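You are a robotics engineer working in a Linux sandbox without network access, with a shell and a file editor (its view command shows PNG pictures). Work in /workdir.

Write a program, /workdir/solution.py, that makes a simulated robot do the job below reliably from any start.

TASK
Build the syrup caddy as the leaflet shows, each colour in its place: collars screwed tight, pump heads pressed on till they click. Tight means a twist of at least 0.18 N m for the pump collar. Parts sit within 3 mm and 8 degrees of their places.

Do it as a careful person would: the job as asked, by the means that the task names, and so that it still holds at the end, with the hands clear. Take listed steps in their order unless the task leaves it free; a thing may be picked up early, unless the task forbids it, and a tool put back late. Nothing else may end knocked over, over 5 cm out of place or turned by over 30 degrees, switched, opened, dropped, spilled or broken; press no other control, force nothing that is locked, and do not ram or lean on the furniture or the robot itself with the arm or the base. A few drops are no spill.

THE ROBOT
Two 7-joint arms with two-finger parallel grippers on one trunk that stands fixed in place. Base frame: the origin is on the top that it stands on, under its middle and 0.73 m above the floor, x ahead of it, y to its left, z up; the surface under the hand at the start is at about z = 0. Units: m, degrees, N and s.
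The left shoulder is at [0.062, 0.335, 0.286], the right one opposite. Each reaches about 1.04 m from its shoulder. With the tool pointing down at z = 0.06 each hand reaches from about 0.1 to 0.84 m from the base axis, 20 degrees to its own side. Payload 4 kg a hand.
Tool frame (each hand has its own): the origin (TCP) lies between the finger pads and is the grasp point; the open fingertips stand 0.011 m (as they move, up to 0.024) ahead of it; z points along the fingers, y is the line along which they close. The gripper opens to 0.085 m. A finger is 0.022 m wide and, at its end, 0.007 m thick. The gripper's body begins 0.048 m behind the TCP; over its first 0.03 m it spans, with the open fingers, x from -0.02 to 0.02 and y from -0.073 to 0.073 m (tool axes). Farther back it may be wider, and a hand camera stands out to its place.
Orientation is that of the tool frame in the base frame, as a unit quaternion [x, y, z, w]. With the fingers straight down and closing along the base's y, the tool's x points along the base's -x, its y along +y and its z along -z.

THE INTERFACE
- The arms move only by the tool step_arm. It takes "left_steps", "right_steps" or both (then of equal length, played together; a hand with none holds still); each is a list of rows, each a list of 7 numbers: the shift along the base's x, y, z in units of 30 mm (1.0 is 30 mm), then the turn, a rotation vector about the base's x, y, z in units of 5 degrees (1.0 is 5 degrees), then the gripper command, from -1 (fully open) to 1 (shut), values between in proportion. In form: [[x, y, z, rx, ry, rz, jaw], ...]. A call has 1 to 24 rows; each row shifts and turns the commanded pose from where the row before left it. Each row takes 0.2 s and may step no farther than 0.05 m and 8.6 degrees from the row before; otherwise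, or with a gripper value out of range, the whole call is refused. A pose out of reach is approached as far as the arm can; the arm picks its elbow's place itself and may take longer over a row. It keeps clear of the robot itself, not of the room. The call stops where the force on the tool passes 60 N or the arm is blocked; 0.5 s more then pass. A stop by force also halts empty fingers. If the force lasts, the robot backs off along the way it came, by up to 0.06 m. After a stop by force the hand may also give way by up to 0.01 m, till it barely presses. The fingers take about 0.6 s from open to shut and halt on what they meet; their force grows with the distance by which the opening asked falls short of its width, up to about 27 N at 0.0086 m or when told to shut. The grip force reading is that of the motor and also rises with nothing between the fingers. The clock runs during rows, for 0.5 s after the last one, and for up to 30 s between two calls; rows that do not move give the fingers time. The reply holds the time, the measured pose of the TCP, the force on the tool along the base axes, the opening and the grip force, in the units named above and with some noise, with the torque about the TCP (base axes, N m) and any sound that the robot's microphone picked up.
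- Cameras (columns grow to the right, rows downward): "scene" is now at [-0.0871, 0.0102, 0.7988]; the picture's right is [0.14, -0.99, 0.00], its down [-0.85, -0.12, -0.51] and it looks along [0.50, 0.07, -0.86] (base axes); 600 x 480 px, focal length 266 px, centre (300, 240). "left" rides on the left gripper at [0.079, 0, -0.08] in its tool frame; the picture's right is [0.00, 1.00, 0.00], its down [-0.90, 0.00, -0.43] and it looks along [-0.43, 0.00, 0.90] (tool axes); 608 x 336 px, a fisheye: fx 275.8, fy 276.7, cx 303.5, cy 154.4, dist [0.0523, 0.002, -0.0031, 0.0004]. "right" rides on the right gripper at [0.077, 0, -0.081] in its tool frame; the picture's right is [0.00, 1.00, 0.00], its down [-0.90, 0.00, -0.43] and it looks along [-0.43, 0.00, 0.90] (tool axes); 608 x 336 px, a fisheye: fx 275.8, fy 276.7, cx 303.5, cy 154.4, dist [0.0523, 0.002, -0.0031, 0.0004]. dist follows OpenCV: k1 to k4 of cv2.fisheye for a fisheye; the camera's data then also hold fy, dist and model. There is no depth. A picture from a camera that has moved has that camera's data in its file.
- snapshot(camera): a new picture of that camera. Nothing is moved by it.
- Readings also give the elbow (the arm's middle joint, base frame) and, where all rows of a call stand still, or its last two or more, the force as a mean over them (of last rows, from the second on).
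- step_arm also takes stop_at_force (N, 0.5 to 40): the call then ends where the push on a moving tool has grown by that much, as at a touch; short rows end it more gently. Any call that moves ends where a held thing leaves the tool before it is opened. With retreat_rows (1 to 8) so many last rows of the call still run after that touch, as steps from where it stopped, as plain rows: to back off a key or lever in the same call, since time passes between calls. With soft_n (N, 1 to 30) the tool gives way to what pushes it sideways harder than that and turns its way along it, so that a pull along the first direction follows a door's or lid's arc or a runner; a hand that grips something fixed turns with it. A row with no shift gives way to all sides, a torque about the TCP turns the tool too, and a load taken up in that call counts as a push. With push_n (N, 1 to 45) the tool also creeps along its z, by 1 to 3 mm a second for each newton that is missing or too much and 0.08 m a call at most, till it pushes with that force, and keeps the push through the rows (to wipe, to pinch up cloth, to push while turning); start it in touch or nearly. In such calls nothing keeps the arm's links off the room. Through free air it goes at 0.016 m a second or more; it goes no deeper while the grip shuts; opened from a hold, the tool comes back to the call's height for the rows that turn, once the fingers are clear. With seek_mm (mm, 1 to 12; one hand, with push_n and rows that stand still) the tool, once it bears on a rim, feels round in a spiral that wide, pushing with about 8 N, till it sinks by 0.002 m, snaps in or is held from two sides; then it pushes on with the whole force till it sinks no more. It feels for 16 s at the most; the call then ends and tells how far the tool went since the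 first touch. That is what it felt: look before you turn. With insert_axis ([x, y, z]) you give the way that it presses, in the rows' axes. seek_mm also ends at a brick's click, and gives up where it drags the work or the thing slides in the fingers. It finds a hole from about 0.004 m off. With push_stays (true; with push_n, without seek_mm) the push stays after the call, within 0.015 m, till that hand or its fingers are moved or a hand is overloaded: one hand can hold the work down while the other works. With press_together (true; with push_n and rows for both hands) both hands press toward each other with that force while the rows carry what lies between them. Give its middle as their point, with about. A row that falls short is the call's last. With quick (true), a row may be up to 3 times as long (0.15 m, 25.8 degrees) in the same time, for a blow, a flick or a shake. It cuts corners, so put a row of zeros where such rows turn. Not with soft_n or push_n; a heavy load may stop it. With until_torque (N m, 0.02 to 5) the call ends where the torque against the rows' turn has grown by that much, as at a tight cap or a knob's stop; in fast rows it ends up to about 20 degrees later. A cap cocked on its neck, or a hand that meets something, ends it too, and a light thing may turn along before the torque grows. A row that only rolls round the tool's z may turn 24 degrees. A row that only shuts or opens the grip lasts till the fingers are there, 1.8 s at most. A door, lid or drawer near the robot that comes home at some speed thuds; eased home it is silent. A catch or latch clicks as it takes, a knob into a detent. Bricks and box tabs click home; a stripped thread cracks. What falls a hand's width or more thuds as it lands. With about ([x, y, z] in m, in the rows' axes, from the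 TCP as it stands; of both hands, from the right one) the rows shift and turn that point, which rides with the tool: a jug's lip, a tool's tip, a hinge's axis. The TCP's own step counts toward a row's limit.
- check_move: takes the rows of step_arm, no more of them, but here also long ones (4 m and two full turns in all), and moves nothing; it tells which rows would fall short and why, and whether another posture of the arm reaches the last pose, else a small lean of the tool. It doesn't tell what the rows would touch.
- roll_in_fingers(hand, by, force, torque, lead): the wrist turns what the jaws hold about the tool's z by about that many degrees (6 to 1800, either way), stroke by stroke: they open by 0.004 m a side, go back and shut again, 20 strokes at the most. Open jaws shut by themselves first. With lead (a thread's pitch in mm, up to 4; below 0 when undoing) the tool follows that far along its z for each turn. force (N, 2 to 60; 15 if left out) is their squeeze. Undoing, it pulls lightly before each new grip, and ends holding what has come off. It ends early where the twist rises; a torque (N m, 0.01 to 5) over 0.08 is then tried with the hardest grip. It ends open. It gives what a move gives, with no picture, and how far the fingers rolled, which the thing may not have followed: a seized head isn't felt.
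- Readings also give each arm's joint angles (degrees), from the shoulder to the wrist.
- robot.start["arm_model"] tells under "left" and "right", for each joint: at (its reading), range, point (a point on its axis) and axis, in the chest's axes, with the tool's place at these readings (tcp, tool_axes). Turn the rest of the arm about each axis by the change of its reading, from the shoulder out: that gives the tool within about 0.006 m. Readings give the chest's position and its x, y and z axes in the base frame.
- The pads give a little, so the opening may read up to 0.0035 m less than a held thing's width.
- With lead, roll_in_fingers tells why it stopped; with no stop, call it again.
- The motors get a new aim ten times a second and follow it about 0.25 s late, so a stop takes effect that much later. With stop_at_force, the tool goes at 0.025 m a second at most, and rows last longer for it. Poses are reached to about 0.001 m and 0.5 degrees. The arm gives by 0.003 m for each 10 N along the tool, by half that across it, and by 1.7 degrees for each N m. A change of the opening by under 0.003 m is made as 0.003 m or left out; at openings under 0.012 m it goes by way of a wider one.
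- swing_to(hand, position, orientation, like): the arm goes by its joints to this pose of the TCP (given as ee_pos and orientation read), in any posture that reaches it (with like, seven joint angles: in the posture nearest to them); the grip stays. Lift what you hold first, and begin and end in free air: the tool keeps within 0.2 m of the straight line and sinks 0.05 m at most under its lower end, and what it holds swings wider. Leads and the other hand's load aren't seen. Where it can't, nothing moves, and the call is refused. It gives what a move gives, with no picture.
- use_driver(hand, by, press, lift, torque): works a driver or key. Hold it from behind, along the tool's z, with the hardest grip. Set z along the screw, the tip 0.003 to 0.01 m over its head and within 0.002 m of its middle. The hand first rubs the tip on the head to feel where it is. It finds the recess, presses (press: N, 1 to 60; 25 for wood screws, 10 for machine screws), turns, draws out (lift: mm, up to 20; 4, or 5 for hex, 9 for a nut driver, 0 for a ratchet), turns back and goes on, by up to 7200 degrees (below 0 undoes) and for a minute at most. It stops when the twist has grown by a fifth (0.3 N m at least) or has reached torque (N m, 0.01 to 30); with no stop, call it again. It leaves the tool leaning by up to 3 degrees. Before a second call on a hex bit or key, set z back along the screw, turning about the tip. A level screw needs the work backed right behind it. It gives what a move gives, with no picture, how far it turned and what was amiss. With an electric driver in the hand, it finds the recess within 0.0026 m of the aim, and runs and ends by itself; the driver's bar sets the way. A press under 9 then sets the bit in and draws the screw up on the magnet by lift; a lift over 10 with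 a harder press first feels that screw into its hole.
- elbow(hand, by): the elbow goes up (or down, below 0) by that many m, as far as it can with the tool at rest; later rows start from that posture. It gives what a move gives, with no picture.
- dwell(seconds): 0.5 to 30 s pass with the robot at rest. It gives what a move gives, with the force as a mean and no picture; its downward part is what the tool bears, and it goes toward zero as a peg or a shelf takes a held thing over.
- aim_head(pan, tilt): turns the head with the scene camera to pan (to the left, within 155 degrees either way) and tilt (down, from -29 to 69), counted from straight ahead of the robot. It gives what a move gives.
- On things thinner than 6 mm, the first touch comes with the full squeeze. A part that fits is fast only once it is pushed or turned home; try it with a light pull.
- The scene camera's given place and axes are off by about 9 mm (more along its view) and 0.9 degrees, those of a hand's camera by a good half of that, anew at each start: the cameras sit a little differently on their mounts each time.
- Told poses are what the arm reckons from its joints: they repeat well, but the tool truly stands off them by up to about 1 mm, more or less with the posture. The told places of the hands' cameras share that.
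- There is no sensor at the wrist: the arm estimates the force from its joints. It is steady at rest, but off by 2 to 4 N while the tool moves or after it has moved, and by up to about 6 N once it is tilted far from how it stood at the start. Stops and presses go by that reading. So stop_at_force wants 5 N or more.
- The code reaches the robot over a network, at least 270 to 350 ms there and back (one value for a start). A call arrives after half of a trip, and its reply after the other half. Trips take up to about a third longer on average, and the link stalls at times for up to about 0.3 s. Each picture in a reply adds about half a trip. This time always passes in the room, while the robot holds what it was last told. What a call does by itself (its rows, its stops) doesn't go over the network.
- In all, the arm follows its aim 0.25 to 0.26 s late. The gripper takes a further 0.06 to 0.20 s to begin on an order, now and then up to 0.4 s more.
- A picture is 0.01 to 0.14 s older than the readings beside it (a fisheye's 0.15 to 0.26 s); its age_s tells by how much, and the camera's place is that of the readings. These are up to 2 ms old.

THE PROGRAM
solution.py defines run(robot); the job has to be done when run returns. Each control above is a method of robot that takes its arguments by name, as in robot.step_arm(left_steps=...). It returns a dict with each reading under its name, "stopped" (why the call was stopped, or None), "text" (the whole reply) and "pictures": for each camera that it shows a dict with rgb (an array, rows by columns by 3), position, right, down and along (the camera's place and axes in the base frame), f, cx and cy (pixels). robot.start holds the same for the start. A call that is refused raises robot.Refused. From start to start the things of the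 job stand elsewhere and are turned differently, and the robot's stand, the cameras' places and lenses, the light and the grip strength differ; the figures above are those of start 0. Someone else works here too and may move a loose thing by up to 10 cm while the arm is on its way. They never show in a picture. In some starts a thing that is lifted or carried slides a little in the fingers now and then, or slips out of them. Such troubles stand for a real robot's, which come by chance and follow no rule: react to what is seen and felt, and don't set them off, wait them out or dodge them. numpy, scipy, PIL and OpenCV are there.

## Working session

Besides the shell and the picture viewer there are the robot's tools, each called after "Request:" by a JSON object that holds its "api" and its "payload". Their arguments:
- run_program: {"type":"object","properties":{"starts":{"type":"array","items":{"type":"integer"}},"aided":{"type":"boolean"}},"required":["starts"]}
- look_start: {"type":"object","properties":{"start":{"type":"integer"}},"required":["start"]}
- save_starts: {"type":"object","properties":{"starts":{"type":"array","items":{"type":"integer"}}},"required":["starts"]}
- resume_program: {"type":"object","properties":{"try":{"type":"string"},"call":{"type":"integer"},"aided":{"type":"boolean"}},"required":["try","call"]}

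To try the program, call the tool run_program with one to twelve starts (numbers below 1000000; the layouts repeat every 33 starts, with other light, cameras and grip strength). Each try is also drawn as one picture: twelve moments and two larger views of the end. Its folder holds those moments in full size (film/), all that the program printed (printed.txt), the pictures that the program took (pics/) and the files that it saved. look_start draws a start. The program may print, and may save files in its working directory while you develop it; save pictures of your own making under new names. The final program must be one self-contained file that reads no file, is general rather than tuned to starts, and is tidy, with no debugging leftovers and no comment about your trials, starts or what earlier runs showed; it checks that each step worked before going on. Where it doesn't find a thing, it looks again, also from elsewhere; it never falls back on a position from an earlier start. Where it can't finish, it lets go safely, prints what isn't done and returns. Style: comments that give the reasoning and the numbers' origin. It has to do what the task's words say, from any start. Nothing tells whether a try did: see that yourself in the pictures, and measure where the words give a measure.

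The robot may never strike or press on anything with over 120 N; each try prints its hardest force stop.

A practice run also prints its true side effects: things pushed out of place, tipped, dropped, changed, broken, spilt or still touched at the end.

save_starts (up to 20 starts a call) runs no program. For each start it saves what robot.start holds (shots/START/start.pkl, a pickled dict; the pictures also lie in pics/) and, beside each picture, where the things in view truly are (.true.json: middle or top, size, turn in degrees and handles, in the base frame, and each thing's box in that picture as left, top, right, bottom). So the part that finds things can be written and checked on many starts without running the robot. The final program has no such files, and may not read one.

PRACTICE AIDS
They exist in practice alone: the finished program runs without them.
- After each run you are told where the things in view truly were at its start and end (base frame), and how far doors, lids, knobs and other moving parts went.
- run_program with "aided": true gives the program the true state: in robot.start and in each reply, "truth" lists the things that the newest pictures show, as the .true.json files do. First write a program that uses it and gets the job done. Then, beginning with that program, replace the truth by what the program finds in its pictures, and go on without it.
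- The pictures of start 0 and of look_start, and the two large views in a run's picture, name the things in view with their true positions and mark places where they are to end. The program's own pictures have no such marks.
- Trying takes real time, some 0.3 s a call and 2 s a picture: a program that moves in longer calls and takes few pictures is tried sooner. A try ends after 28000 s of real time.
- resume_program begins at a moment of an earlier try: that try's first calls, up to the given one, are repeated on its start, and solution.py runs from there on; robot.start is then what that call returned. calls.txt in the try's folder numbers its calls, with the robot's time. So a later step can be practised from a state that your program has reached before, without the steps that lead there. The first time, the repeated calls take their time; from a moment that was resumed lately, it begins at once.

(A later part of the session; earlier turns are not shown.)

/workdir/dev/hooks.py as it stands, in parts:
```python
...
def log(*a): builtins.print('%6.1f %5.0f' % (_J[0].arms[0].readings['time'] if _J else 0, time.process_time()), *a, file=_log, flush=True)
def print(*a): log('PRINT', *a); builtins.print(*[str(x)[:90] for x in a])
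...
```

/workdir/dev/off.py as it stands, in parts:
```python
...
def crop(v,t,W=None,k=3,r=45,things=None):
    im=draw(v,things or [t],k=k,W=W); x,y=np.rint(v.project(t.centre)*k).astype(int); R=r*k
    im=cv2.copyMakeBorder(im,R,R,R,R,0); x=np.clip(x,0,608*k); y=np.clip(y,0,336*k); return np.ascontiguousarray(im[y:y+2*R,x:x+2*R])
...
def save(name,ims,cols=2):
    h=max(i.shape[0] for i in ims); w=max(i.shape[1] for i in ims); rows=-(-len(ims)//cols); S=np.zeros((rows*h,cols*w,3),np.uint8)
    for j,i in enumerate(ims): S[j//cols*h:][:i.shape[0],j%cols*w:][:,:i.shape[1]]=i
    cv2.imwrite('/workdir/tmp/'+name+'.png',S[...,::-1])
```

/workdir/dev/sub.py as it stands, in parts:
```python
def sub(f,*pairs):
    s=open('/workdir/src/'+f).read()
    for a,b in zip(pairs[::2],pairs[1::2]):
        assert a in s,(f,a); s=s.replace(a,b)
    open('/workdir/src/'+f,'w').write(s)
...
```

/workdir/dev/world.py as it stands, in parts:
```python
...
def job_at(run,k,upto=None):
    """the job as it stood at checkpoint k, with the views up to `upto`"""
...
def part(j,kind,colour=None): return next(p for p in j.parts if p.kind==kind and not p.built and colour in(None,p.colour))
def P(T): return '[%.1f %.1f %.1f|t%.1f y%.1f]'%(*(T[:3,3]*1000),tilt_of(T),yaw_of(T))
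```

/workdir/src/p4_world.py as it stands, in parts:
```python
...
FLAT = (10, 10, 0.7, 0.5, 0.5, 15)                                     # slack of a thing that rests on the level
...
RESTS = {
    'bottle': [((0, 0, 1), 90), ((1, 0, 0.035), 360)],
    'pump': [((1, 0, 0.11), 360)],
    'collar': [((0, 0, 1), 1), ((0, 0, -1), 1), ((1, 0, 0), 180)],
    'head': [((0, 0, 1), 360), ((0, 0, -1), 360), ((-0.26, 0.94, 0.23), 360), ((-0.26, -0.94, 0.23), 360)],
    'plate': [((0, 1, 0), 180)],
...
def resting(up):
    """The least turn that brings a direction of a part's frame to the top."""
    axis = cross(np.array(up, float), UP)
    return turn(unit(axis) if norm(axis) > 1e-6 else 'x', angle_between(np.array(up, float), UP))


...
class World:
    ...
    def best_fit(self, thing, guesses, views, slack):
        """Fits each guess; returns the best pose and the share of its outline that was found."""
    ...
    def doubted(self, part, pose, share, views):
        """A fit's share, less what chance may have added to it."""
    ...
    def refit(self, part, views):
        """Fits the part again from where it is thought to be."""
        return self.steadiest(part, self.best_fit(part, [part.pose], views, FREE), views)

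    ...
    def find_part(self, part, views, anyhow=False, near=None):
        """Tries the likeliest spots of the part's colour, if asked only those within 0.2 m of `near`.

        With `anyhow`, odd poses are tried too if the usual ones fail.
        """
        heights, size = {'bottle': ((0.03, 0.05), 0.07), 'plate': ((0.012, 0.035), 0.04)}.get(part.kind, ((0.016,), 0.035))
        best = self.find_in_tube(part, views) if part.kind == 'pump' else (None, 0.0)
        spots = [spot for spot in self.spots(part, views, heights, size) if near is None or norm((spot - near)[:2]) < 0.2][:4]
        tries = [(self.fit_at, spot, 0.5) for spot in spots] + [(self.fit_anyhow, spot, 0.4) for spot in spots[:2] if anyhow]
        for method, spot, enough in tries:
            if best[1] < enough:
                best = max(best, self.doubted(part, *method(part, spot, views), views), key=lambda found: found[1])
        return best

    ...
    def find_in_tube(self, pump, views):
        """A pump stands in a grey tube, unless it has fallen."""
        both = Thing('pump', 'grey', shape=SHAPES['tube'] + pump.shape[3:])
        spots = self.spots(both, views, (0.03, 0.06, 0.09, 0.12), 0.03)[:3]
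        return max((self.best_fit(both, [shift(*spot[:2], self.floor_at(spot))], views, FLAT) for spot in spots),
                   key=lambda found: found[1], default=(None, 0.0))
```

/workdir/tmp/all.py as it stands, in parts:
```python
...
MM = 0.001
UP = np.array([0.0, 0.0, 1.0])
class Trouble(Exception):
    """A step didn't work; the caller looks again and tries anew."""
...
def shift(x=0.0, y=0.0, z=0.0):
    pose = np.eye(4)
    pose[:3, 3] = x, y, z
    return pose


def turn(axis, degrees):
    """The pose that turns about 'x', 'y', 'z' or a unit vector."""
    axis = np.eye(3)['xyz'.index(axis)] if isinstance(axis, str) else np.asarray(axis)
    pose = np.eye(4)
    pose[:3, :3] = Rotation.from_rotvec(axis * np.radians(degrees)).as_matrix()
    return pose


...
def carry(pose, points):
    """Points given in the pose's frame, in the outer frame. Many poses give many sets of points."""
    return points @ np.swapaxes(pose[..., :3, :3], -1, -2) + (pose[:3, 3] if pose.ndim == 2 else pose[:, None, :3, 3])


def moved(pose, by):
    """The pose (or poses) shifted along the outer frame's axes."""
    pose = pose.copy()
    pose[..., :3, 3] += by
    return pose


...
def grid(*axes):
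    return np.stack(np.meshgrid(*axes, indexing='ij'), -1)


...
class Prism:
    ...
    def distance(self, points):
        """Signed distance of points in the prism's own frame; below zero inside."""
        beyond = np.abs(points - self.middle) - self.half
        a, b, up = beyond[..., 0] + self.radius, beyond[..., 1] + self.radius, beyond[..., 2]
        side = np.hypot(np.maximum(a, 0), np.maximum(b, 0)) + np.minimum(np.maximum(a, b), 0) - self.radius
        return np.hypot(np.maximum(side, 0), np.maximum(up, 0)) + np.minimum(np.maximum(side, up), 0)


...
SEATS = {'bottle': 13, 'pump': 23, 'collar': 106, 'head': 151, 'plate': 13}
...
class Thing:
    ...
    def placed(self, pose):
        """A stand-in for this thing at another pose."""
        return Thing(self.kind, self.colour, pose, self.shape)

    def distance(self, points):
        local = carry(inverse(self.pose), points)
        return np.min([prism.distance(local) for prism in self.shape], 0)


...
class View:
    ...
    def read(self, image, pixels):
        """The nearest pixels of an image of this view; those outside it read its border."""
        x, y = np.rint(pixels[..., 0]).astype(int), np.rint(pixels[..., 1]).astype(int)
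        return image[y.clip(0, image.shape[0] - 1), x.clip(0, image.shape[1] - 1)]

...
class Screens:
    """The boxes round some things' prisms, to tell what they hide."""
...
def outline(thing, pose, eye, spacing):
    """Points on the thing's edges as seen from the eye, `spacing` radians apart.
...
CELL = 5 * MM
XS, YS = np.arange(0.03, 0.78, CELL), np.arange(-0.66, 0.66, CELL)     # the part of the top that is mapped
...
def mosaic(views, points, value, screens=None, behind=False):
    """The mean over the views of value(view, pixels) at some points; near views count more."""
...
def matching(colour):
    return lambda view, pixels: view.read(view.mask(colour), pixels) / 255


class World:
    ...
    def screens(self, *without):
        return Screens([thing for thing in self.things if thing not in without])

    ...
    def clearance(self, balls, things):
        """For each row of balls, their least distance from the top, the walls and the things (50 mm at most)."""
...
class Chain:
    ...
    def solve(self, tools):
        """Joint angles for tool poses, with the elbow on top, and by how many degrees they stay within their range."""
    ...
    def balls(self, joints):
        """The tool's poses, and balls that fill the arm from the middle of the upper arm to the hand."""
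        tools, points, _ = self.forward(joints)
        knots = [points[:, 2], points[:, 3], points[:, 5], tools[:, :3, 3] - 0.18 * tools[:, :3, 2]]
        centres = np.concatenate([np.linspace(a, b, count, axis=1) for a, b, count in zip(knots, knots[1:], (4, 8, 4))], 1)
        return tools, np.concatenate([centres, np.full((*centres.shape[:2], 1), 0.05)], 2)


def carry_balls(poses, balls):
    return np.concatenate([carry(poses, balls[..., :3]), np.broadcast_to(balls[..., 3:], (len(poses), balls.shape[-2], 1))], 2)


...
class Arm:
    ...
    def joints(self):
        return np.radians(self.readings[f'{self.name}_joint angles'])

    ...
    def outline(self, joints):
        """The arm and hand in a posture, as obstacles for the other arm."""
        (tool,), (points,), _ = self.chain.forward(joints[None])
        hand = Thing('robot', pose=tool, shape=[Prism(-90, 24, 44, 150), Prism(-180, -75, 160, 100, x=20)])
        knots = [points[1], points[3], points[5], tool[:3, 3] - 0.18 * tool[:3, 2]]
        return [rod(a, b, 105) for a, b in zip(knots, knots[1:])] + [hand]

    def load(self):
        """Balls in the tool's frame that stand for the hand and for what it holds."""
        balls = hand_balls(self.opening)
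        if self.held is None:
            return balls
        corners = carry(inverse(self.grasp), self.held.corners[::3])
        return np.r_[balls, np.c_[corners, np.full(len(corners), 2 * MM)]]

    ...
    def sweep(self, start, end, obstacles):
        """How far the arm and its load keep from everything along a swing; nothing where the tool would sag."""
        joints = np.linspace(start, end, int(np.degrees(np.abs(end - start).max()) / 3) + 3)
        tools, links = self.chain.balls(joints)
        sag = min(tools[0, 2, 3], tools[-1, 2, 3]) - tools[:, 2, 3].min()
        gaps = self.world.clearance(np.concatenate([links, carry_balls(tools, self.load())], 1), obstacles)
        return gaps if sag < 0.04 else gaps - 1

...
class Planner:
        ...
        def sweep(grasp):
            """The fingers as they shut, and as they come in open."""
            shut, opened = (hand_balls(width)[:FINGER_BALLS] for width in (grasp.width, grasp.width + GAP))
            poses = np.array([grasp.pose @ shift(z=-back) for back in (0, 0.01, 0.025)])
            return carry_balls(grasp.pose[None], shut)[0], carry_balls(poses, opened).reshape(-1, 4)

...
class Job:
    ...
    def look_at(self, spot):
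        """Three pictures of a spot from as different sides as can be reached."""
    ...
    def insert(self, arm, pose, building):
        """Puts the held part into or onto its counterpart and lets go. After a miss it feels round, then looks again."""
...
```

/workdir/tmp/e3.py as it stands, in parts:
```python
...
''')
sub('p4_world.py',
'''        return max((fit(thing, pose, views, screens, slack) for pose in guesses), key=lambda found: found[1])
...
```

```bash
cd /workdir && for f in $(grep -l "PRINT Trying again: the white pump slipped" runs/01[2-8]_*/log.txt); do echo "== $f $(test -f $(dirname $f)/dump.pkl && echo D)"; awk '/PRINT Trying again: the white pump slipped/{on=1;n=0} on&&/ CK /&&n==0{printf "  CK%s:",$4; n=1} on&&/= recognise \(white pump/{match($0,/-> [0-9.-]+/); s=substr($0,RSTART+3,4); match($0,/ERR\[[^]]*\] true t[0-9]+/); printf " %s",s; last=substr($0,RSTART,RLENGTH)} on&&(/to_pick|check \(|Stopped/){print "  " last; on=0}' $f | cut -c1-170; done
```

```text
== runs/014_start0/log.txt D
  CK4: 0.32 0.30 0.46 0.39 0.34 0.29 0.28 0.28 0.29 0.29 0.30 0.30 0.28 0.29 0.26 0.29 0.29 0.29 0.29 0.29 0.29 0.29 0.31 0.31 0.31 0.31 0.31 0.32  ERR[-48.2 198.  -67.1]
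== runs/015_start30/log.txt D
  CK4: 0.62  ERR[-0.5  0.7  0.7] true t2
== runs/017_start33/log.txt D
  CK4: 0.52 0.58  ERR[-1.1  0.2  1.7] true t84
== runs/017_start55/log.txt D
  CK4: 0.60  ERR[-1.  -0.1  0.2] true t1
== runs/017_start69/log.txt D
  CK5: 0.57  ERR[-0.4  0.2  0.7] true t4
  CK7: 0.48  ERR[-0.4 -1.2  0.1] true t0
== runs/017_start73/log.txt D
  CK6: 0.51  ERR[0.9 0.2 0.8] true t4
  CK8: 0.50  ERR[-0.   0.  -0.7] true t0
== runs/017_start79/log.txt D
  CK7: 0.51  ERR[ 0.9 -0.2  0.3] true t0
  CK9: 0.53  ERR[-0.9  0.5  0.6] true t3
== runs/018_start108/log.txt D
  CK8: 0.67  ERR[-0.2  1.4 -0.2] true t83
== runs/018_start41/log.txt D
  CK7: 0.53  ERR[-0.6 -0.1  0.8] true t82
== runs/018_start71/log.txt D
  CK14: 0.61  ERR[-1.5 -0.7  0.5] true t83
  CK18: 0.55  ERR[-2.8 -0.3 -0. ] true t5
== runs/018_start77/log.txt D
  CK5: 0.58  ERR[ 1.5 -2.   0.1] true t4
  CK7: 0.55  ERR[-1.1 -1.  -0.2] true t3
== runs/018_start80/log.txt D
  CK6: 0.26 0.27 0.23 0.20 0.23 0.21 0.22 0.20 0.21 0.21 0.22 0.22 0.21 0.20  ERR[-313.3  -32.7  -23. ] true t0
== runs/018_start83/log.txt D
  CK6: 0.56  ERR[-0.8 -0.2 -0.7] true t0
  CK9: 0.62  ERR[ 0.3 -0.9 -0.5] true t0
```

```bash
cd /workdir && cat src/p1_things.py src/p2_view.py | head -200
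```

```text
# ------------------------------------------------------------------------------------------ things
# All sizes were measured in the hand cameras' pictures and with the fingers. A part's frame has its
# origin under the middle of its foot and z up, as it stands in the finished caddy.

COLOURS = ('lime', 'mango', 'ginger')
PITCH = 88                      # mm from socket to socket
SOCKET_Y, SLOT_Y = 16, -40      # mm from the caddy's middle; x runs to the right as seen from the slots
BOARD = 9 * MM                  # the boards' thickness

SHAPES = {
    'bottle': [Prism(0, 75.5, 50.5, 50.5, 7.5), Prism(75.5, 89, 50.5, 50.5, 7.5, top=(27, 27, 13.5)), Prism(89, 106, 27.5)],
    'pump': [Prism(0, 59, 6), Prism(59, 69, 6, top=(20, 20, 10)), Prism(69, 96, 20), Prism(96, 99, 28),
             Prism(99, 128, 12), Prism(128, 138, 8)],
    'collar': [Prism(0, 21, 36)],
    'head': [Prism(0, 13, 21.5), Prism(13, 21, 28), Prism(21, 23, 28, top=(24.5, 24.5, 12.25)), Prism(14.5, 20, 30, 7, x=25)],
    'plate': [Prism(0, 36, 46, 4)],
    'caddy': [Prism(0, 12, 270, 110)]
             + [Prism(12, 45, 56.5, 56.5, 2, x=k * PITCH, y=SOCKET_Y) for k in (-1, 0, 1)]
             + [Prism(12, 22, 52.5, 10.5, 2, x=k * PITCH, y=SLOT_Y) for k in (-1, 0, 1)],
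    'stem': [Prism(104, 128, 12), Prism(128, 138, 8)],      # what shows of a pump above its collar
    'tube': [Prism(0, 92, 25)],
    'stand': [Prism(0, 10, 54, 12)],
}

# Edges that show within a thing's outline, such as mouths and labels: flat prisms, each with the way that it faces.
RIMS = {
    'bottle': [(Prism(106, 106, 27.5), UP), (Prism(106, 106, 22), UP)]
              + [(Prism(42, 69.5, 37 * abs(y), 37 * abs(x), x=25 * x, y=25 * y), (x, y, 0)) for x, y in ((1, 0), (0, 1), (-1, 0), (0, -1))],
    'pump': [(Prism(99, 99, 28), UP)],
    'stem': [(Prism(138, 138, 8), UP)],
    'collar': [(Prism(21, 21, 36), UP), (Prism(21, 21, 14), UP), (Prism(0, 0, 36), -UP), (Prism(0, 0, 30), -UP)],
    'head': [(Prism(23, 23, 24.5), UP), (Prism(0, 0, 21.5), -UP), (Prism(0, 0, 9), -UP)],
    'plate': [(Prism(36, 36, 46, 4), UP)],
    'caddy': [(Prism(12, 12, 270, 110), UP)]
             + [(Prism(45, 45, 54, 54, x=k * PITCH, y=SOCKET_Y), UP) for k in (-1, 0, 1)]
             + [(Prism(22, 22, 50, 8, x=k * PITCH, y=SLOT_Y), UP) for k in (-1, 0, 1)],
}

SYMMETRY = {'bottle': 4, 'pump': 24, 'collar': 24, 'head': 1, 'plate': 2}   # round parts are tried every 15 degrees
HOLDERS = {'pump': 'tube', 'plate': 'stand'}    # what these parts stand in at the start

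# Each part's foot in the finished caddy, in mm over the top. A collar first rests 9 mm higher, on its thread.
SEATS = {'bottle': 13, 'pump': 23, 'collar': 106, 'head': 151, 'plate': 13}


def seat_of(kind, place):
    """A part's pose in the caddy's frame at the left (0), middle or right place. Spouts point over the slots."""
    spot = shift((place - 1) * PITCH * MM, (SLOT_Y if kind == 'plate' else SOCKET_Y) * MM, SEATS[kind] * MM)
    return spot @ turn('z', -90 if kind == 'head' else 0)


def in_holder(part, pose):
    """Pumps and plates stand only where a tube, stand or slot holds them up."""
    return part.kind in HOLDERS and tilt_of(pose) < 20


@dataclass(eq=False)
class Thing:
    kind: str
    colour: str = ''
    pose: np.ndarray = None
    shape: list = field(default=None, repr=False)
    seat: np.ndarray = None     # its place, as a pose in the caddy's frame
    built: bool = False
    fast: bool = False          # screwed tight or snapped on
    sure: bool = False          # whether its pose can be relied on
    since: int = 0              # the number of the first picture that shows it where it is now
    found: int = -99            # how many pictures had been taken when it was last searched for and found

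    def __post_init__(self):
        self.shape = self.shape or SHAPES[self.kind]
        self.corners = np.concatenate([prism.corners for prism in self.shape])
        self.middle = UP * (self.corners[:, 2].min() + self.corners[:, 2].max()) / 2
        self.reach = norm(self.corners - self.middle).max()

    def __str__(self):
        return f'{self.colour} {self.kind}'

    @property
    def centre(self):
        return carry(self.pose, self.middle)

    def placed(self, pose):
        """A stand-in for this thing at another pose."""
        return Thing(self.kind, self.colour, pose, self.shape)

    def distance(self, points):
        local = carry(inverse(self.pose), points)
        return np.min([prism.distance(local) for prism in self.shape], 0)


PAD_BALLS, FINGER_BALLS = 30, 78    # so many of the hand's balls, counted from the first, are its pads and its fingers


def hand_balls(opening):
    """Balls (x, y, z, radius in the tool frame) that fill the hand.

    Each finger is a parallel linkage of 57.5 mm, so its pad moves ahead by 13 mm as it shuts.
    """
    face = opening / 2 / MM
    joint = -77.5 + np.sqrt(57.5 ** 2 - (face - 5.7) ** 2)
    knuckle = np.array([55.5 + 6.6 * face / 42.5, -64 - 24 * face / 42.5])

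    def link(start, end, count, across, radius):
        return [(x, side * y, z, radius) for y, z in np.linspace(start, end, count) for x in across for side in (1, -1)]

    balls = link((face + 3.75, joint + 10), (face + 3.75, joint + 41.5), 5, (-8, 0, 8), 3.9)
    balls += link((face + 9, joint + 15), (face + 24, joint - 5), 3, (-7, 7), 7)
    balls += link((face + 25.5, joint - 14), knuckle, 3, (-8, 8), 7.5)
    balls += link((face + 7.5, joint), (18, -70), 4, (-13, 0, 13), 7)
    balls += link((10, -80), (46, -85), 3, (0,), 21)
    balls += [(0, 0, z, 40) for z in (-115, -145)]                                 # the gripper's housing
    balls += [(81, 0, -95, 20), (55, 0, -112, 18)]                                 # camera and bracket
    balls += link((11, -100), (11, -112), 2, (-43,), 18)                           # a box opposite the camera
    balls += link((0, -154), (26, -154), 2, (52,), 28)                             # the wrist's camera housing
    return np.array(balls) * MM


# ---------------------------------------------------------------------------------------- pictures

class View:
    """One picture of a hand's fisheye camera."""

    def __init__(self, number, picture, camera, tool, opening):
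        self.number, self.camera, self.tool, self.opening = number, camera, tool, opening
        self.rgb = picture['rgb']
        self.focal = np.array([picture['f'], picture['fy']], np.float32)
        self.middle = np.array([picture['cx'], picture['cy']], np.float32)
        self.series = np.r_[picture['dist'][::-1], 1.0].astype(np.float32)
        self.told = shift(*picture['position'])
        self.told[:3, :3] = Rotation.from_matrix(np.c_[picture['right'], picture['down'], picture['along']]).as_matrix()
        self._clear, self._masks = None, {}

    @property
    def pose(self):
        return self.told @ self.camera.mount

    @property
    def eye(self):
        return self.pose[:3, 3]

    def project(self, points):
        pose = self.pose.astype(np.float32)
        x, y, z = pose[:3, :3].T @ (points.reshape(-1, 3).T.astype(np.float32) - pose[:3, 3:])
        aside = np.sqrt(x * x + y * y) + 1e-12
        angle = np.minimum(np.arctan2(aside, z), 1.6)
        scale = angle * np.polyval(self.series, angle * angle) / aside
        return (self.middle + self.focal * np.stack([x * scale, y * scale], -1)).reshape(*points.shape[:-1], 2)

    def rays(self, pixels):
        """Unit rays in the camera's own axes."""
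        flat = (pixels - self.middle) / self.focal
        angle = bent = norm(flat) + 1e-12
        for _ in range(8):
            angle = bent / np.polyval(self.series, angle ** 2)
        return np.c_[flat * (np.sin(angle) / bent)[:, None], np.cos(angle)]

    @property
    def clear(self):
        """The pixels that show the room: inside the lens's circle and not behind the own fingers."""
        if self._clear is None:
            rows, columns = self.rgb.shape[:2]
            self._clear = np.zeros((rows, columns), np.uint8)
            cv2.circle(self._clear, (columns // 2, rows // 2), 316, 1, -1)
            balls = hand_balls(self.opening)
            balls = balls[balls[:, 2] > -0.09]
            centres = carry(self.tool, balls[:, :3])
            sizes = 1.15 * self.focal[0] * (balls[:, 3] + MM) / norm(centres - self.eye)
            for pixel, size in zip(self.project(centres), sizes):
                cv2.circle(self._clear, tuple(np.rint(pixel).astype(int).tolist()), int(size + 1), 0, -1)
            self._clear[[0, 1, -2, -1]] = self._clear[:, [0, 1, -2, -1]] = 0
        return self._clear

    def cover(self, thing):
        """Takes a held thing's pixels out of those that show the room."""
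        for prism in thing.shape:
            rim = cv2.convexHull(np.rint(self.project(carry(thing.pose, prism.corners))).astype(np.int32))
            cv2.fillConvexPoly(self.clear, rim, 0)
            cv2.polylines(self.clear, [rim], True, 0, 3)

    def mask(self, colour):
        """How well each pixel matches a colour, in 255ths. Labels and highlights on the syrup colours are filled in."""
        if colour not in self._masks:
            mask = (255 * likeness(colour, self.rgb / self.camera.white)).astype(np.uint8)
            if colour in COLOURS:
                rims, _ = cv2.findContours((mask > 127).astype(np.uint8), cv2.RETR_EXTERNAL, cv2.CHAIN_APPROX_SIMPLE)
                cv2.drawContours(mask, rims, -1, 255, -1)
            self._masks[colour] = mask
        return self._masks[colour]

    def read(self, image, pixels):
        """The nearest pixels of an image of this view; those outside it read its border."""
        x, y = np.rint(pixels[..., 0]).astype(int), np.rint(pixels[..., 1]).astype(int)
        return image[y.clip(0, image.shape[0] - 1), x.clip(0, image.shape[1] - 1)]

    def colours(self, pixels):
        """Interpolated colours at rows of pixels, scaled so that white paper is 1."""
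        return cv2.remap(self.rgb, pixels.astype(np.float32), None, cv2.INTER_LINEAR) / self.camera.white
```

```bash
cd /workdir && cat > tmp/lp.py <<'E'
import sys; sys.path.insert(0,'/workdir/dev')
from world import *
CASES=[('014_start0',4),('017_start33',4),('018_start108',8),('018_start41',7),('018_start71',14),('018_start80',6)]
def case(run,k,n):
    D=load(run); c=D['cks'][k]; j,D=job_at(run,k,c['n']+n); W=j.world
    p=[q for q in j.parts if q.kind=='pump' and not q.sure][0]; W.things.remove(p)
    tr=[x for T in D['truths'][c['n']:c['n']+20] for x in (T or []) if 'syrup pump' in x['name'] and x['tilt']>45]
    return j,W,p,W.views[p.since:],(np.array(tr[0]['centre']) if tr else None)
def sheet_of(W,views):
    def ridges(view,pixels):
        logs=cv2.GaussianBlur(np.log(view.rgb[...,2]+np.float32(20)),(0,0),1.2)
        return view.read(cv2.morphologyEx(logs,cv2.MORPH_TOPHAT,np.ones((35,35))).clip(0,.4),pixels)*matching('grey')(view,pixels)
    pts=grid(XS,YS,[0.009])[:,:,0]; pts[...,2]+=W.floor
    return mosaic(views,pts,ridges,W.screens())
if __name__=='__main__':
    ims=[]
    for run,k in CASES:
        j,W,p,views,tr=case(run,k,3); print(run,len(views),P(p.pose),tr)
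        s=sheet_of(W,views); im=cv2.resize(cv2.cvtColor((s/.4*255).astype(np.uint8),8),None,fx=2,fy=2)
        if tr is not None: cv2.circle(im,(int((tr[1]-YS[0])/CELL*2),int((tr[0]-XS[0])/CELL*2)),36,(255,0,0),1)
        ims.append(im)
    save('a',ims,2)
E
OMP_NUM_THREADS=1 python3 tmp/lp.py
```

```text
014_start0 3 [426.8 -143.6 146.2|t0.3 y5.8] None
017_start33 3 [327.6 -33.5 174.7|t0.1 y-7.6] [ 0.28  -0.179  0.019]
018_start108 3 [472.7 -74.9 192.9|t0.5 y-0.1] [ 0.481 -0.02   0.011]
018_start41 3 [294.9 -111.0 188.0|t1.8 y-2.6] [ 0.296 -0.148  0.019]
018_start71 3 [423.9 -3.4 195.3|t0.2 y10.0] [0.47  0.029 0.011]
018_start80 3 [449.0 -30.1 189.3|t0.6 y36.9] [ 0.508 -0.065  0.011]
```

View /workdir/tmp/a.png

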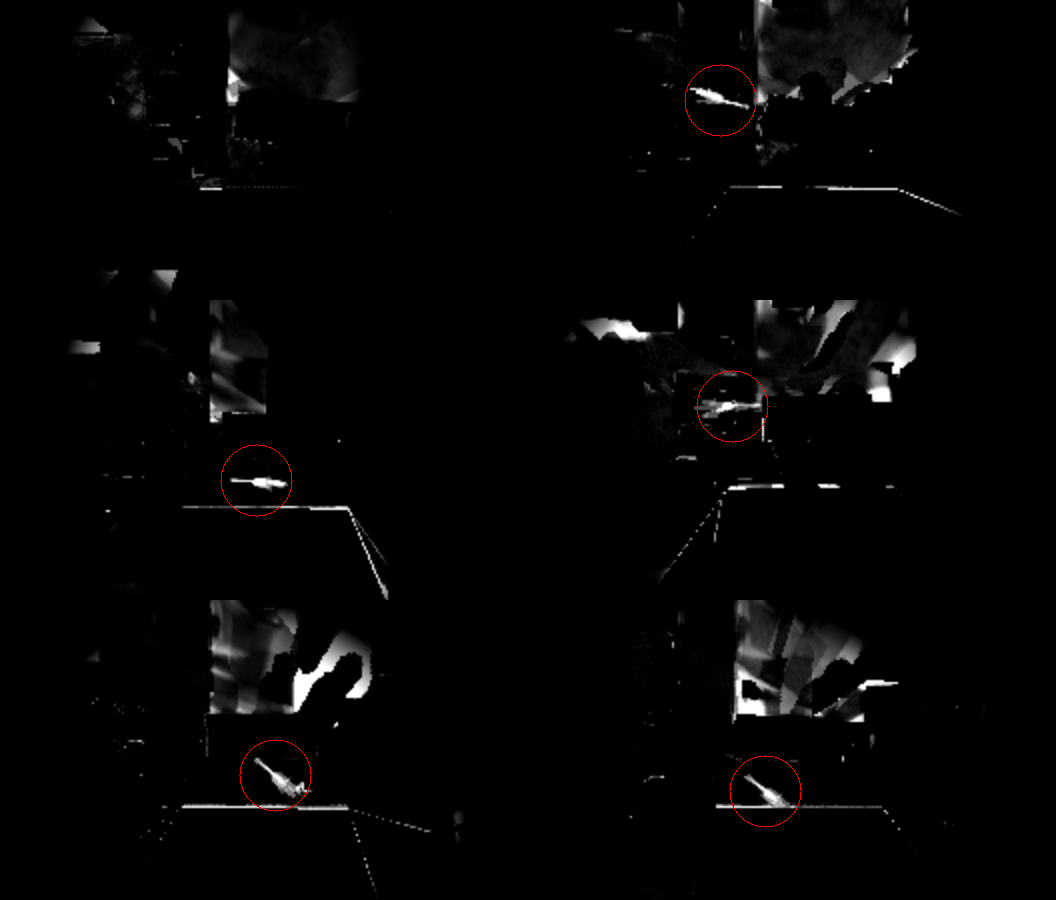

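```bash
cd /workdir && cp -r src tmp/src_v4 && cat dev/sub.py && cat > tmp/e.py <<'E'
import sys; sys.path.insert(0,'/workdir/dev')
from sub import *
sub('p4_world.py','''        best = self.find_in_tube(part, views) if part.kind == 'pump' else (None, 0.0)
''','''        best = self.find_in_tube(part, views) if part.kind == 'pump' else (None, 0.0)
        if part.kind == 'pump' and best[1] < 0.5:
            best = max(best, self.find_lying(part, views), key=lambda found: found[1])
''','''                   key=lambda found: found[1], default=(None, 0.0))
''','''                   key=lambda found: found[1], default=(None, 0.0))

    def find_lying(self, pump, views):
        """Much is as pale as a fallen pump, but little else is a narrow ridge of light in its shape."""
        def ridges(view, pixels):
            logs = cv2.GaussianBlur(np.log(view.rgb[..., 2] + np.float32(20)), (0, 0), 1.2)
            ridge = cv2.morphologyEx(logs, cv2.MORPH_TOPHAT, np.ones((35, 35)))     # the flange is up to 35 pixels wide
            return view.read(ridge.clip(0, 0.4), pixels) * matching('grey')(view, pixels)

        points = grid(XS, YS, [6 * MM])[:, :, 0]
        ground = np.where(self.caddy.distance(points) < 0, SEATS['bottle'] * MM, self.floor)
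        points[..., 2] = ground + 9 * MM
        sheet = mosaic(views, points, ridges, Screens(self.things, 3 * MM)).astype(np.float32)
        rest = resting(RESTS['pump'][0][0]) @ shift(*-pump.middle)
        rest = moved(rest, -carry(rest, pump.corners)[:, 2].min() * UP)
        guesses = []
        for yaw in range(0, 360, 6):
            lying = pump.placed(turn('z', yaw) @ rest)
            gaps = lying.distance(grid(*[np.arange(-18, 19) * CELL] * 2, np.arange(3, 16, 3) * MM)).min(-1)
            inside, beside = gaps < 2 * MM, np.abs(gaps - 11 * MM) < 4 * MM
            score = cv2.filter2D(sheet, -1, inside / inside.sum() - beside / beside.sum())
            i, j = np.unravel_index(score.argmax(), score.shape)
            guesses.append((score[i, j], moved(lying.pose, np.array([XS[i], YS[j], ground[i, j]]))))
        scores = np.array([score for score, _ in guesses])
        peaks = np.flatnonzero((scores == ndimage.maximum_filter1d(scores, 5, mode='wrap')) & (scores > 0.5 * scores.max()))
        fits = [self.best_fit(pump, [guesses[peak][1]], views, FLAT) for peak in peaks[np.argsort(-scores[peaks])][:4]]
        pose, share = max(fits, key=lambda found: found[1], default=(None, 0.0))
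        return (pose, share) if pose is None else self.doubted(pump, *self.refit(pump.placed(pose), views), views)
''')
E
python3 tmp/e.py; cat > tmp/lp2.py <<'E'
import sys; sys.path.insert(0,'/workdir/tmp')
from lp import *
for run,k in CASES:
  for n in (3,15):
    j,W,p,views,tr=case(run,k,n)
    if n>3 and run not in('014_start0','018_start80'): continue
    t=time.time(); pose,share=W.find_lying(p,views); print(run,len(views),P(pose),'%.2f'%share,None if tr is None else ((carry(pose,p.middle)-tr)*1000).round(1),'%.1fs'%(time.time()-t))
E
OMP_NUM_THREADS=1 python3 tmp/lp2.py
```

```text
def sub(f,*pairs):
    s=open('/workdir/src/'+f).read()
    for a,b in zip(pairs[::2],pairs[1::2]):
        assert a in s,(f,a); s=s.replace(a,b)
    open('/workdir/src/'+f,'w').write(s)
def between(f,a,b,new):
    s=open('/workdir/src/'+f).read(); i=s.index(a); j=s.index(b,i+1) if b else len(s)
    open('/workdir/src/'+f,'w').write(s[:i]+new+s[j:])
014_start0 3 [302.4 102.8 16.4|t83.7 y88.9] 0.09 None 2.5s
014_start0 15 [348.1 36.2 16.3|t83.7 y-73.8] 0.08 None 4.8s
017_start33 3 [295.1 -113.5 13.0|t83.8 y75.9] 0.52 [-1.7 -1.1  1.4] 1.5s
018_start108 3 [481.3 -87.2 3.3|t83.8 y-89.6] 0.67 [-0.2  1.4 -0.2] 1.8s
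018_start41 3 [284.0 182.4 16.3|t83.7 y90.4] 0.23 [-11.4 261.8   4.9] 1.6s
018_start71 3 [352.4 24.6 16.3|t83.7 y84.5] 0.05 [-124.2  -72.6   12.8] 2.1s
018_start80 3 [466.8 -118.7 3.9|t83.9 y-127.5] 0.62 [0.5 0.8 0.3] 1.8s
018_start80 15 [466.6 -118.7 3.8|t83.8 y-127.5] 0.66 [0.3 0.8 0.3] 5.4s
```

```bash
cd /workdir && cat > tmp/e.py <<'E'
import sys; sys.path.insert(0,'/workdir/dev')
from sub import *
sub('p4_world.py','''        points = grid(XS, YS, [6 * MM])[:, :, 0]
        ground = np.where(self.caddy.distance(points) < 0, SEATS['bottle'] * MM, self.floor)
        points[..., 2] = ground + 9 * MM
''','''        points = grid(XS, YS, [9 * MM])[:, :, 0] + self.floor[..., None] * UP
''','ground[i, j]','self.floor[i, j]')
E
python3 tmp/e.py; OMP_NUM_THREADS=1 python3 tmp/lp2.py; for r in 85 39; do grep -n "PRINT\|DROP" runs/018_start$r/log.txt | cut -c1-130 | head -14; done
```

```text
014_start0 3 [152.5 -94.6 3.4|t83.7 y-169.1] 0.05 None 1.8s
014_start0 15 [91.3 -330.4 8.9|t90.6 y-12.7] 0.14 None 4.3s
017_start33 3 [295.1 -113.5 13.0|t83.8 y75.9] 0.52 [-1.7 -1.1  1.4] 1.4s
018_start108 3 [481.3 -87.2 3.3|t83.8 y-89.6] 0.67 [-0.2  1.4 -0.2] 1.6s
018_start41 3 [97.2 323.0 3.3|t83.7 y145.0] 0.17 [-142.6  431.6   -8.1] 1.6s
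018_start71 3 [424.0 -24.0 4.0|t83.7 y-130.4] 0.61 [-1.5 -0.7  0.5] 1.7s
018_start80 3 [466.8 -118.7 3.9|t83.9 y-127.5] 0.62 [0.5 0.8 0.3] 1.7s
018_start80 15 [466.6 -118.7 3.8|t83.8 y-127.5] 0.66 [0.3 0.8 0.3] 4.5s
96: 211.2    51 DROP lime bottle swing [289.8 245.0 177.4|t0.4 y85.7]
101: 214.4    51 PRINT Trying again: the lime bottle slipped out of the fingers.
171: 313.3    60 DROP mango bottle swing [449.5 278.0 175.3|t1.1 y56.0]
176: 317.0    60 PRINT Trying again: the mango bottle slipped out of the fingers.
187: 329.2    63 PRINT Trying again: no free way for the left arm.
195: 329.2    65 PRINT Trying again: no free way for the left arm.
203: 329.2    68 PRINT Trying again: no free way for the left arm.
211: 329.2    70 PRINT Trying again: no free way for the left arm.
219: 329.2    72 PRINT Trying again: no free way for the left arm.
227: 329.2    75 PRINT Trying again: no free way for the left arm.
235: 329.2    77 PRINT Trying again: no free way for the left arm.
243: 329.2    80 PRINT Trying again: no free way for the left arm.
251: 329.2    84 PRINT Trying again: no free way for the left arm.
252: 329.2    84 PRINT Stopped: the mango bottle couldn't be built in. Not done: mango bottle, white pump, white pump, white pump,
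117: 251.3    47 DROP lime bottle swing [488.9 143.7 178.0|t0.4 y-9.2]
122: 254.4    47 PRINT Trying again: the lime bottle slipped out of the fingers.
131: 257.8    50 PRINT Trying again: no free way for the left arm.
139: 257.8    54 PRINT Trying again: no free way for the left arm.
147: 257.8    57 PRINT Trying again: no free way for the left arm.
155: 257.8    60 PRINT Trying again: no free way for the left arm.
163: 257.8    63 PRINT Trying again: no free way for the left arm.
171: 257.8    66 PRINT Trying again: no free way for the left arm.
179: 257.8    69 PRINT Trying again: no free way for the left arm.
187: 257.8    72 PRINT Trying again: no free way for the left arm.
195: 257.8    75 PRINT Trying again: no free way for the left arm.
196: 257.8    75 PRINT Stopped: the lime bottle couldn't be built in. Not done: lime bottle, mango bottle, white pump, white pump,
```

```bash
cd /workdir && sed -n 170,188p runs/018_start85/log.txt | cut -c1-210;  sed -n 116,132p runs/018_start39/log.txt | cut -c1-210; sed -n 419,426p runs/018_start80/log.txt | cut -c1-210
cat > tmp/a.py <<'E'
import sys; sys.path.insert(0,'/workdir/tmp')
from lp import *
j,W,p,views,tr=case('018_start41',7,3)
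t=Thing('collar','black',shift(*tr))
save('a',[crop(v,t,W,k=2,r=90,things=[t]) for v in views],3)
E
OMP_NUM_THREADS=1 python3 tmp/a.py
```

```text
 313.3    60    118 swing_to l {} [450.7 277.6 247.6|t179.3 y-34.1] F [-1.5, 0.5, -2.8] w 0.0532 q [7, 15, -1, 100, 1, 65, 25] 
 313.3    60 DROP mango bottle swing [449.5 278.0 175.3|t1.1 y56.0]
 315.2    60    119 step_arm l {'left_steps': 3} [448.0 275.4 247.2|t179.3 y-34.0] F [0.2, 0.7, -1.3] w 0.0616 q [8, 15, -1, 100, 1, 65, 25]  ('heard', 'thud')
 317.0    60    120 step_arm l {'left_steps': 1} [448.1 275.5 247.3|t179.3 y-34.0] F [0.3, 0.7, -1.3] w 0.0 q [8, 15, -1, 100, 1, 65, 25] 
 317.0    60 ! insert (left [397.0 0.7 12.9|t0.3 y0.1] True) the mango bottle slipped out of the fingers
 317.0    60 ! build_in (mango bottle) the mango bottle slipped out of the fingers
 317.0    60 PRINT Trying again: the mango bottle slipped out of the fingers.
 317.0    60 CK 4 call 120
 317.0    60 > build_in (mango bottle)
 317.0    60 > find (mango bottle)
 317.0    60 > look_at ([0.4471 0.2749 0.04  ])
 319.5    60    121 swing_to l {} [434.1 199.6 198.6|t149.9 y-100.3] F [0.6, 1.8, -2.2] w 0.0 q [38, 28, -1, 99, 28, 71, 47] 
 324.9    61    123 swing_to l {} [203.6 240.0 97.7|t153.7 y-10.4] F [-0.4, -0.4, 0.2] w 0.0 q [27, 26, 0, 131, -3, 49, -13] 
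 329.2    61    124 swing_to l {} [388.9 324.1 198.2|t149.8 y140.1] F [-0.8, -0.6, -2.2] w 0.0 q [-21, 4, 3, 136, -49, 37, -76] 
 329.2    63 ! look_at ([0.4471 0.2749 0.04  ]) no free way for the left arm
 329.2    63 ! find (mango bottle) no free way for the left arm
 329.2    63 ! build_in (mango bottle) no free way for the left arm
 329.2    63 PRINT Trying again: no free way for the left arm.
 329.2    63 CK 5 call 125
 251.3    47    86 swing_to l {} [487.7 144.0 250.5|t179.6 y80.9] F [1.0, 0.3, -1.3] w 0.0531 q [24, 24, 1, 87, 0, 69, -104] 
 251.3    47 DROP lime bottle swing [488.9 143.7 178.0|t0.4 y-9.2]
 252.7    47    87 step_arm l {'left_steps': 3} [476.9 131.2 251.0|t179.8 y80.9] F [0.9, 1.3, -0.5] w 0.0621 q [25, 23, 0, 88, 0, 69, -106]  ('heard', 'thud')
 254.4    47    88 step_arm l {'left_steps': 1} [476.9 131.1 250.7|t179.7 y80.9] F [0.4, 1.0, -1.0] w 0.0 q [25, 23, 0, 87, 0, 69, -106] 
 254.4    47 ! insert (left [398.9 92.7 12.9|t0.2 y-7.5] True) the lime bottle slipped out of the fingers
 254.4    47 ! build_in (lime bottle) the lime bottle slipped out of the fingers
 254.4    47 PRINT Trying again: the lime bottle slipped out of the fingers.
 254.4    47 CK 2 call 88
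 254.4    47 > build_in (lime bottle)
 254.4    47 > find (lime bottle)
 254.4    47 > look_at ([0.4779 0.1311 0.04  ])
 257.8    47    89 swing_to l {} [440.0 197.3 198.7|t150.0 y120.3] F [0.6, 0.3, -3.2] w 0.0 q [-2, 12, -2, 125, -46, 36, -83] 
 257.8    50 ! look_at ([0.4779 0.1311 0.04  ]) no free way for the left arm
 257.8    50 ! find (lime bottle) no free way for the left arm
 257.8    50 ! build_in (lime bottle) no free way for the left arm
 257.8    50 PRINT Trying again: no free way for the left arm.
 257.8    50 CK 3 call 90
1105.0   292 > build_in (white pump)
1105.0   292 > find (white pump)
1105.0   292 > look_at ([ 0.0737 -0.1327  0.04  ])
1125.1   293    334 swing_to r {} [142.4 -190.3 211.9|t150.3 y-40.1] F [-0.4, -1.7, -0.8] w 0.0 q [10, -2, -1, 138, -25, 66, -36] 
1128.9   293    336 swing_to r {} [142.4 -75.3 211.5|t150.0 y39.8] F [0.5, -1.7, -0.1] w 0.0 q [59, 22, -2, 106, -10, 80, -17] 
1128.9   295 ! look_at ([ 0.0737 -0.1327  0.04  ]) no free way for the right arm
1128.9   295 ! find (white pump) no free way for the right arm
1128.9   295 ! build_in (white pump) no free way for the right arm
```

View /workdir/tmp/a.png

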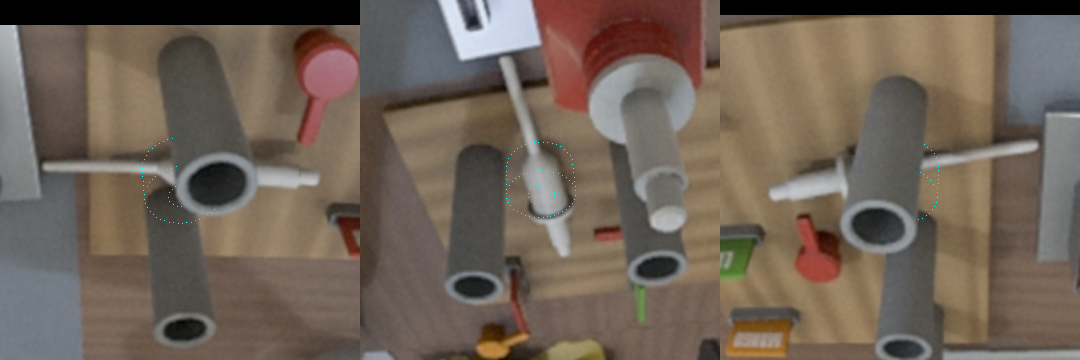

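```bash
cd /workdir && grep -n "class .*Trouble\|class FellShort\|class NoWay" -A2 src/*.py | cut -c1-170; cat > tmp/a.py <<'E'
import sys; sys.path.insert(0,'/workdir/dev')
from world import *
for run,k,h in (('018_start85',5,0),('018_start39',3,0),('018_start80',9,1)):
    j,D=job_at(run,k); W=j.world; arm=j.arms[h]
    tools,links=arm.chain.balls(arm.joints[None]); balls=np.concatenate([links,carry_balls(tools,arm.load())],1)
    print(run,[(str(t),round(1000*W.clearance(balls,[t])[0])) for t in W.things+arm.other.outline(arm.other.joints) if W.clearance(balls,[t])[0]<.045])
    old=arm.travel
    def tr(target):
        (end,),_=arm.chain.solve(target[None]); tools,links=arm.chain.balls(end[None]); balls=np.concatenate([links,carry_balls(tools,arm.load())],1)
        print('  to',P(target),np.degrees(end).round(),[(str(t),round(1000*W.clearance(balls,[t])[0])) for t in W.things+arm.other.outline(arm.other.joints) if W.clearance(balls,[t])[0]<.045])
        print('  direct',(1000*arm.sweep(arm.joints,end,W.things+arm.other.outline(arm.other.joints))).round()[::3]); raise Trouble('x')
    arm.travel=tr; arm.rise=lambda:None; arm.other.rest=lambda:None
    p=[q for q in j.parts if not q.sure][0]
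    try: j.look_at(p.centre*(1,1,0)+.04*UP)
    except Trouble: pass
E
OMP_NUM_THREADS=1 python3 tmp/a.py
```

```text
src/p0_geometry.py:22:class Trouble(Exception):
src/p0_geometry.py-23-    """A step didn't work; the caller looks again and tries anew."""
src/p0_geometry.py-24-
--
src/p0_geometry.py:26:class FellShort(Trouble):
src/p0_geometry.py-27-    """A hand ended short of its aim without touching anything."""
src/p0_geometry.py-28-
--
src/p0_geometry.py:30:class NoWay(Trouble):
src/p0_geometry.py-31-    """No grasp gets a part to its place as things stand."""
src/p0_geometry.py-32-
018_start85 [(' robot', 20), (' robot', 20), (' robot', 20), (' leaflet', 20), (' easel', 20), ('metal caddy', 20), ('mango bottle', 20), ('ginger bottle', 20), ('white pump', 20), ('grey tube', 20), ('white pump', 20), ('grey tube', 20), ('white pump', 20), ('grey tube', 20), ('lime head', 20), ('mango head', 20), ('ginger head', 20), ('lime plate', 20), ('grey stand', 20), ('mango plate', 20), ('grey stand', 20), ('ginger plate', 20), ('grey stand', 20), ('black collar', 20), ('black collar', 20), ('black collar', 20), ('lime bottle', 20), (' robot', 20), (' robot', 20), (' robot', 20), (' robot', 20)]
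  to [505.5 225.9 198.5|t150.0 y-40.0] [20. 46.  0. 64. 10. 98. 19.] [('mango bottle', 29)]
  direct [ 20.   3. -13. -26. -30. -28. -28. -29. -11.   1.  15.  29.]
018_start39 [('lime bottle', 23)]
  to [516.2 64.9 198.7|t150.0 y-60.0] [ 37.  58.   0.  41.  12. 109.  25.] [('lime bottle', 22)]
  direct [ 23.  -6. -18. -28. -27. -29. -30. -27. -14.  -3.   8.  12.  20.]
018_start80 []
  to [41.3 -132.7 212.3|t165.0 y180.0] [116.  -4.   0. 132.  16.  60.  55.] [(' robot', 24)]
  direct [ 50.  50.  37.  22. -14. -25. -26. -12.  20.]
```

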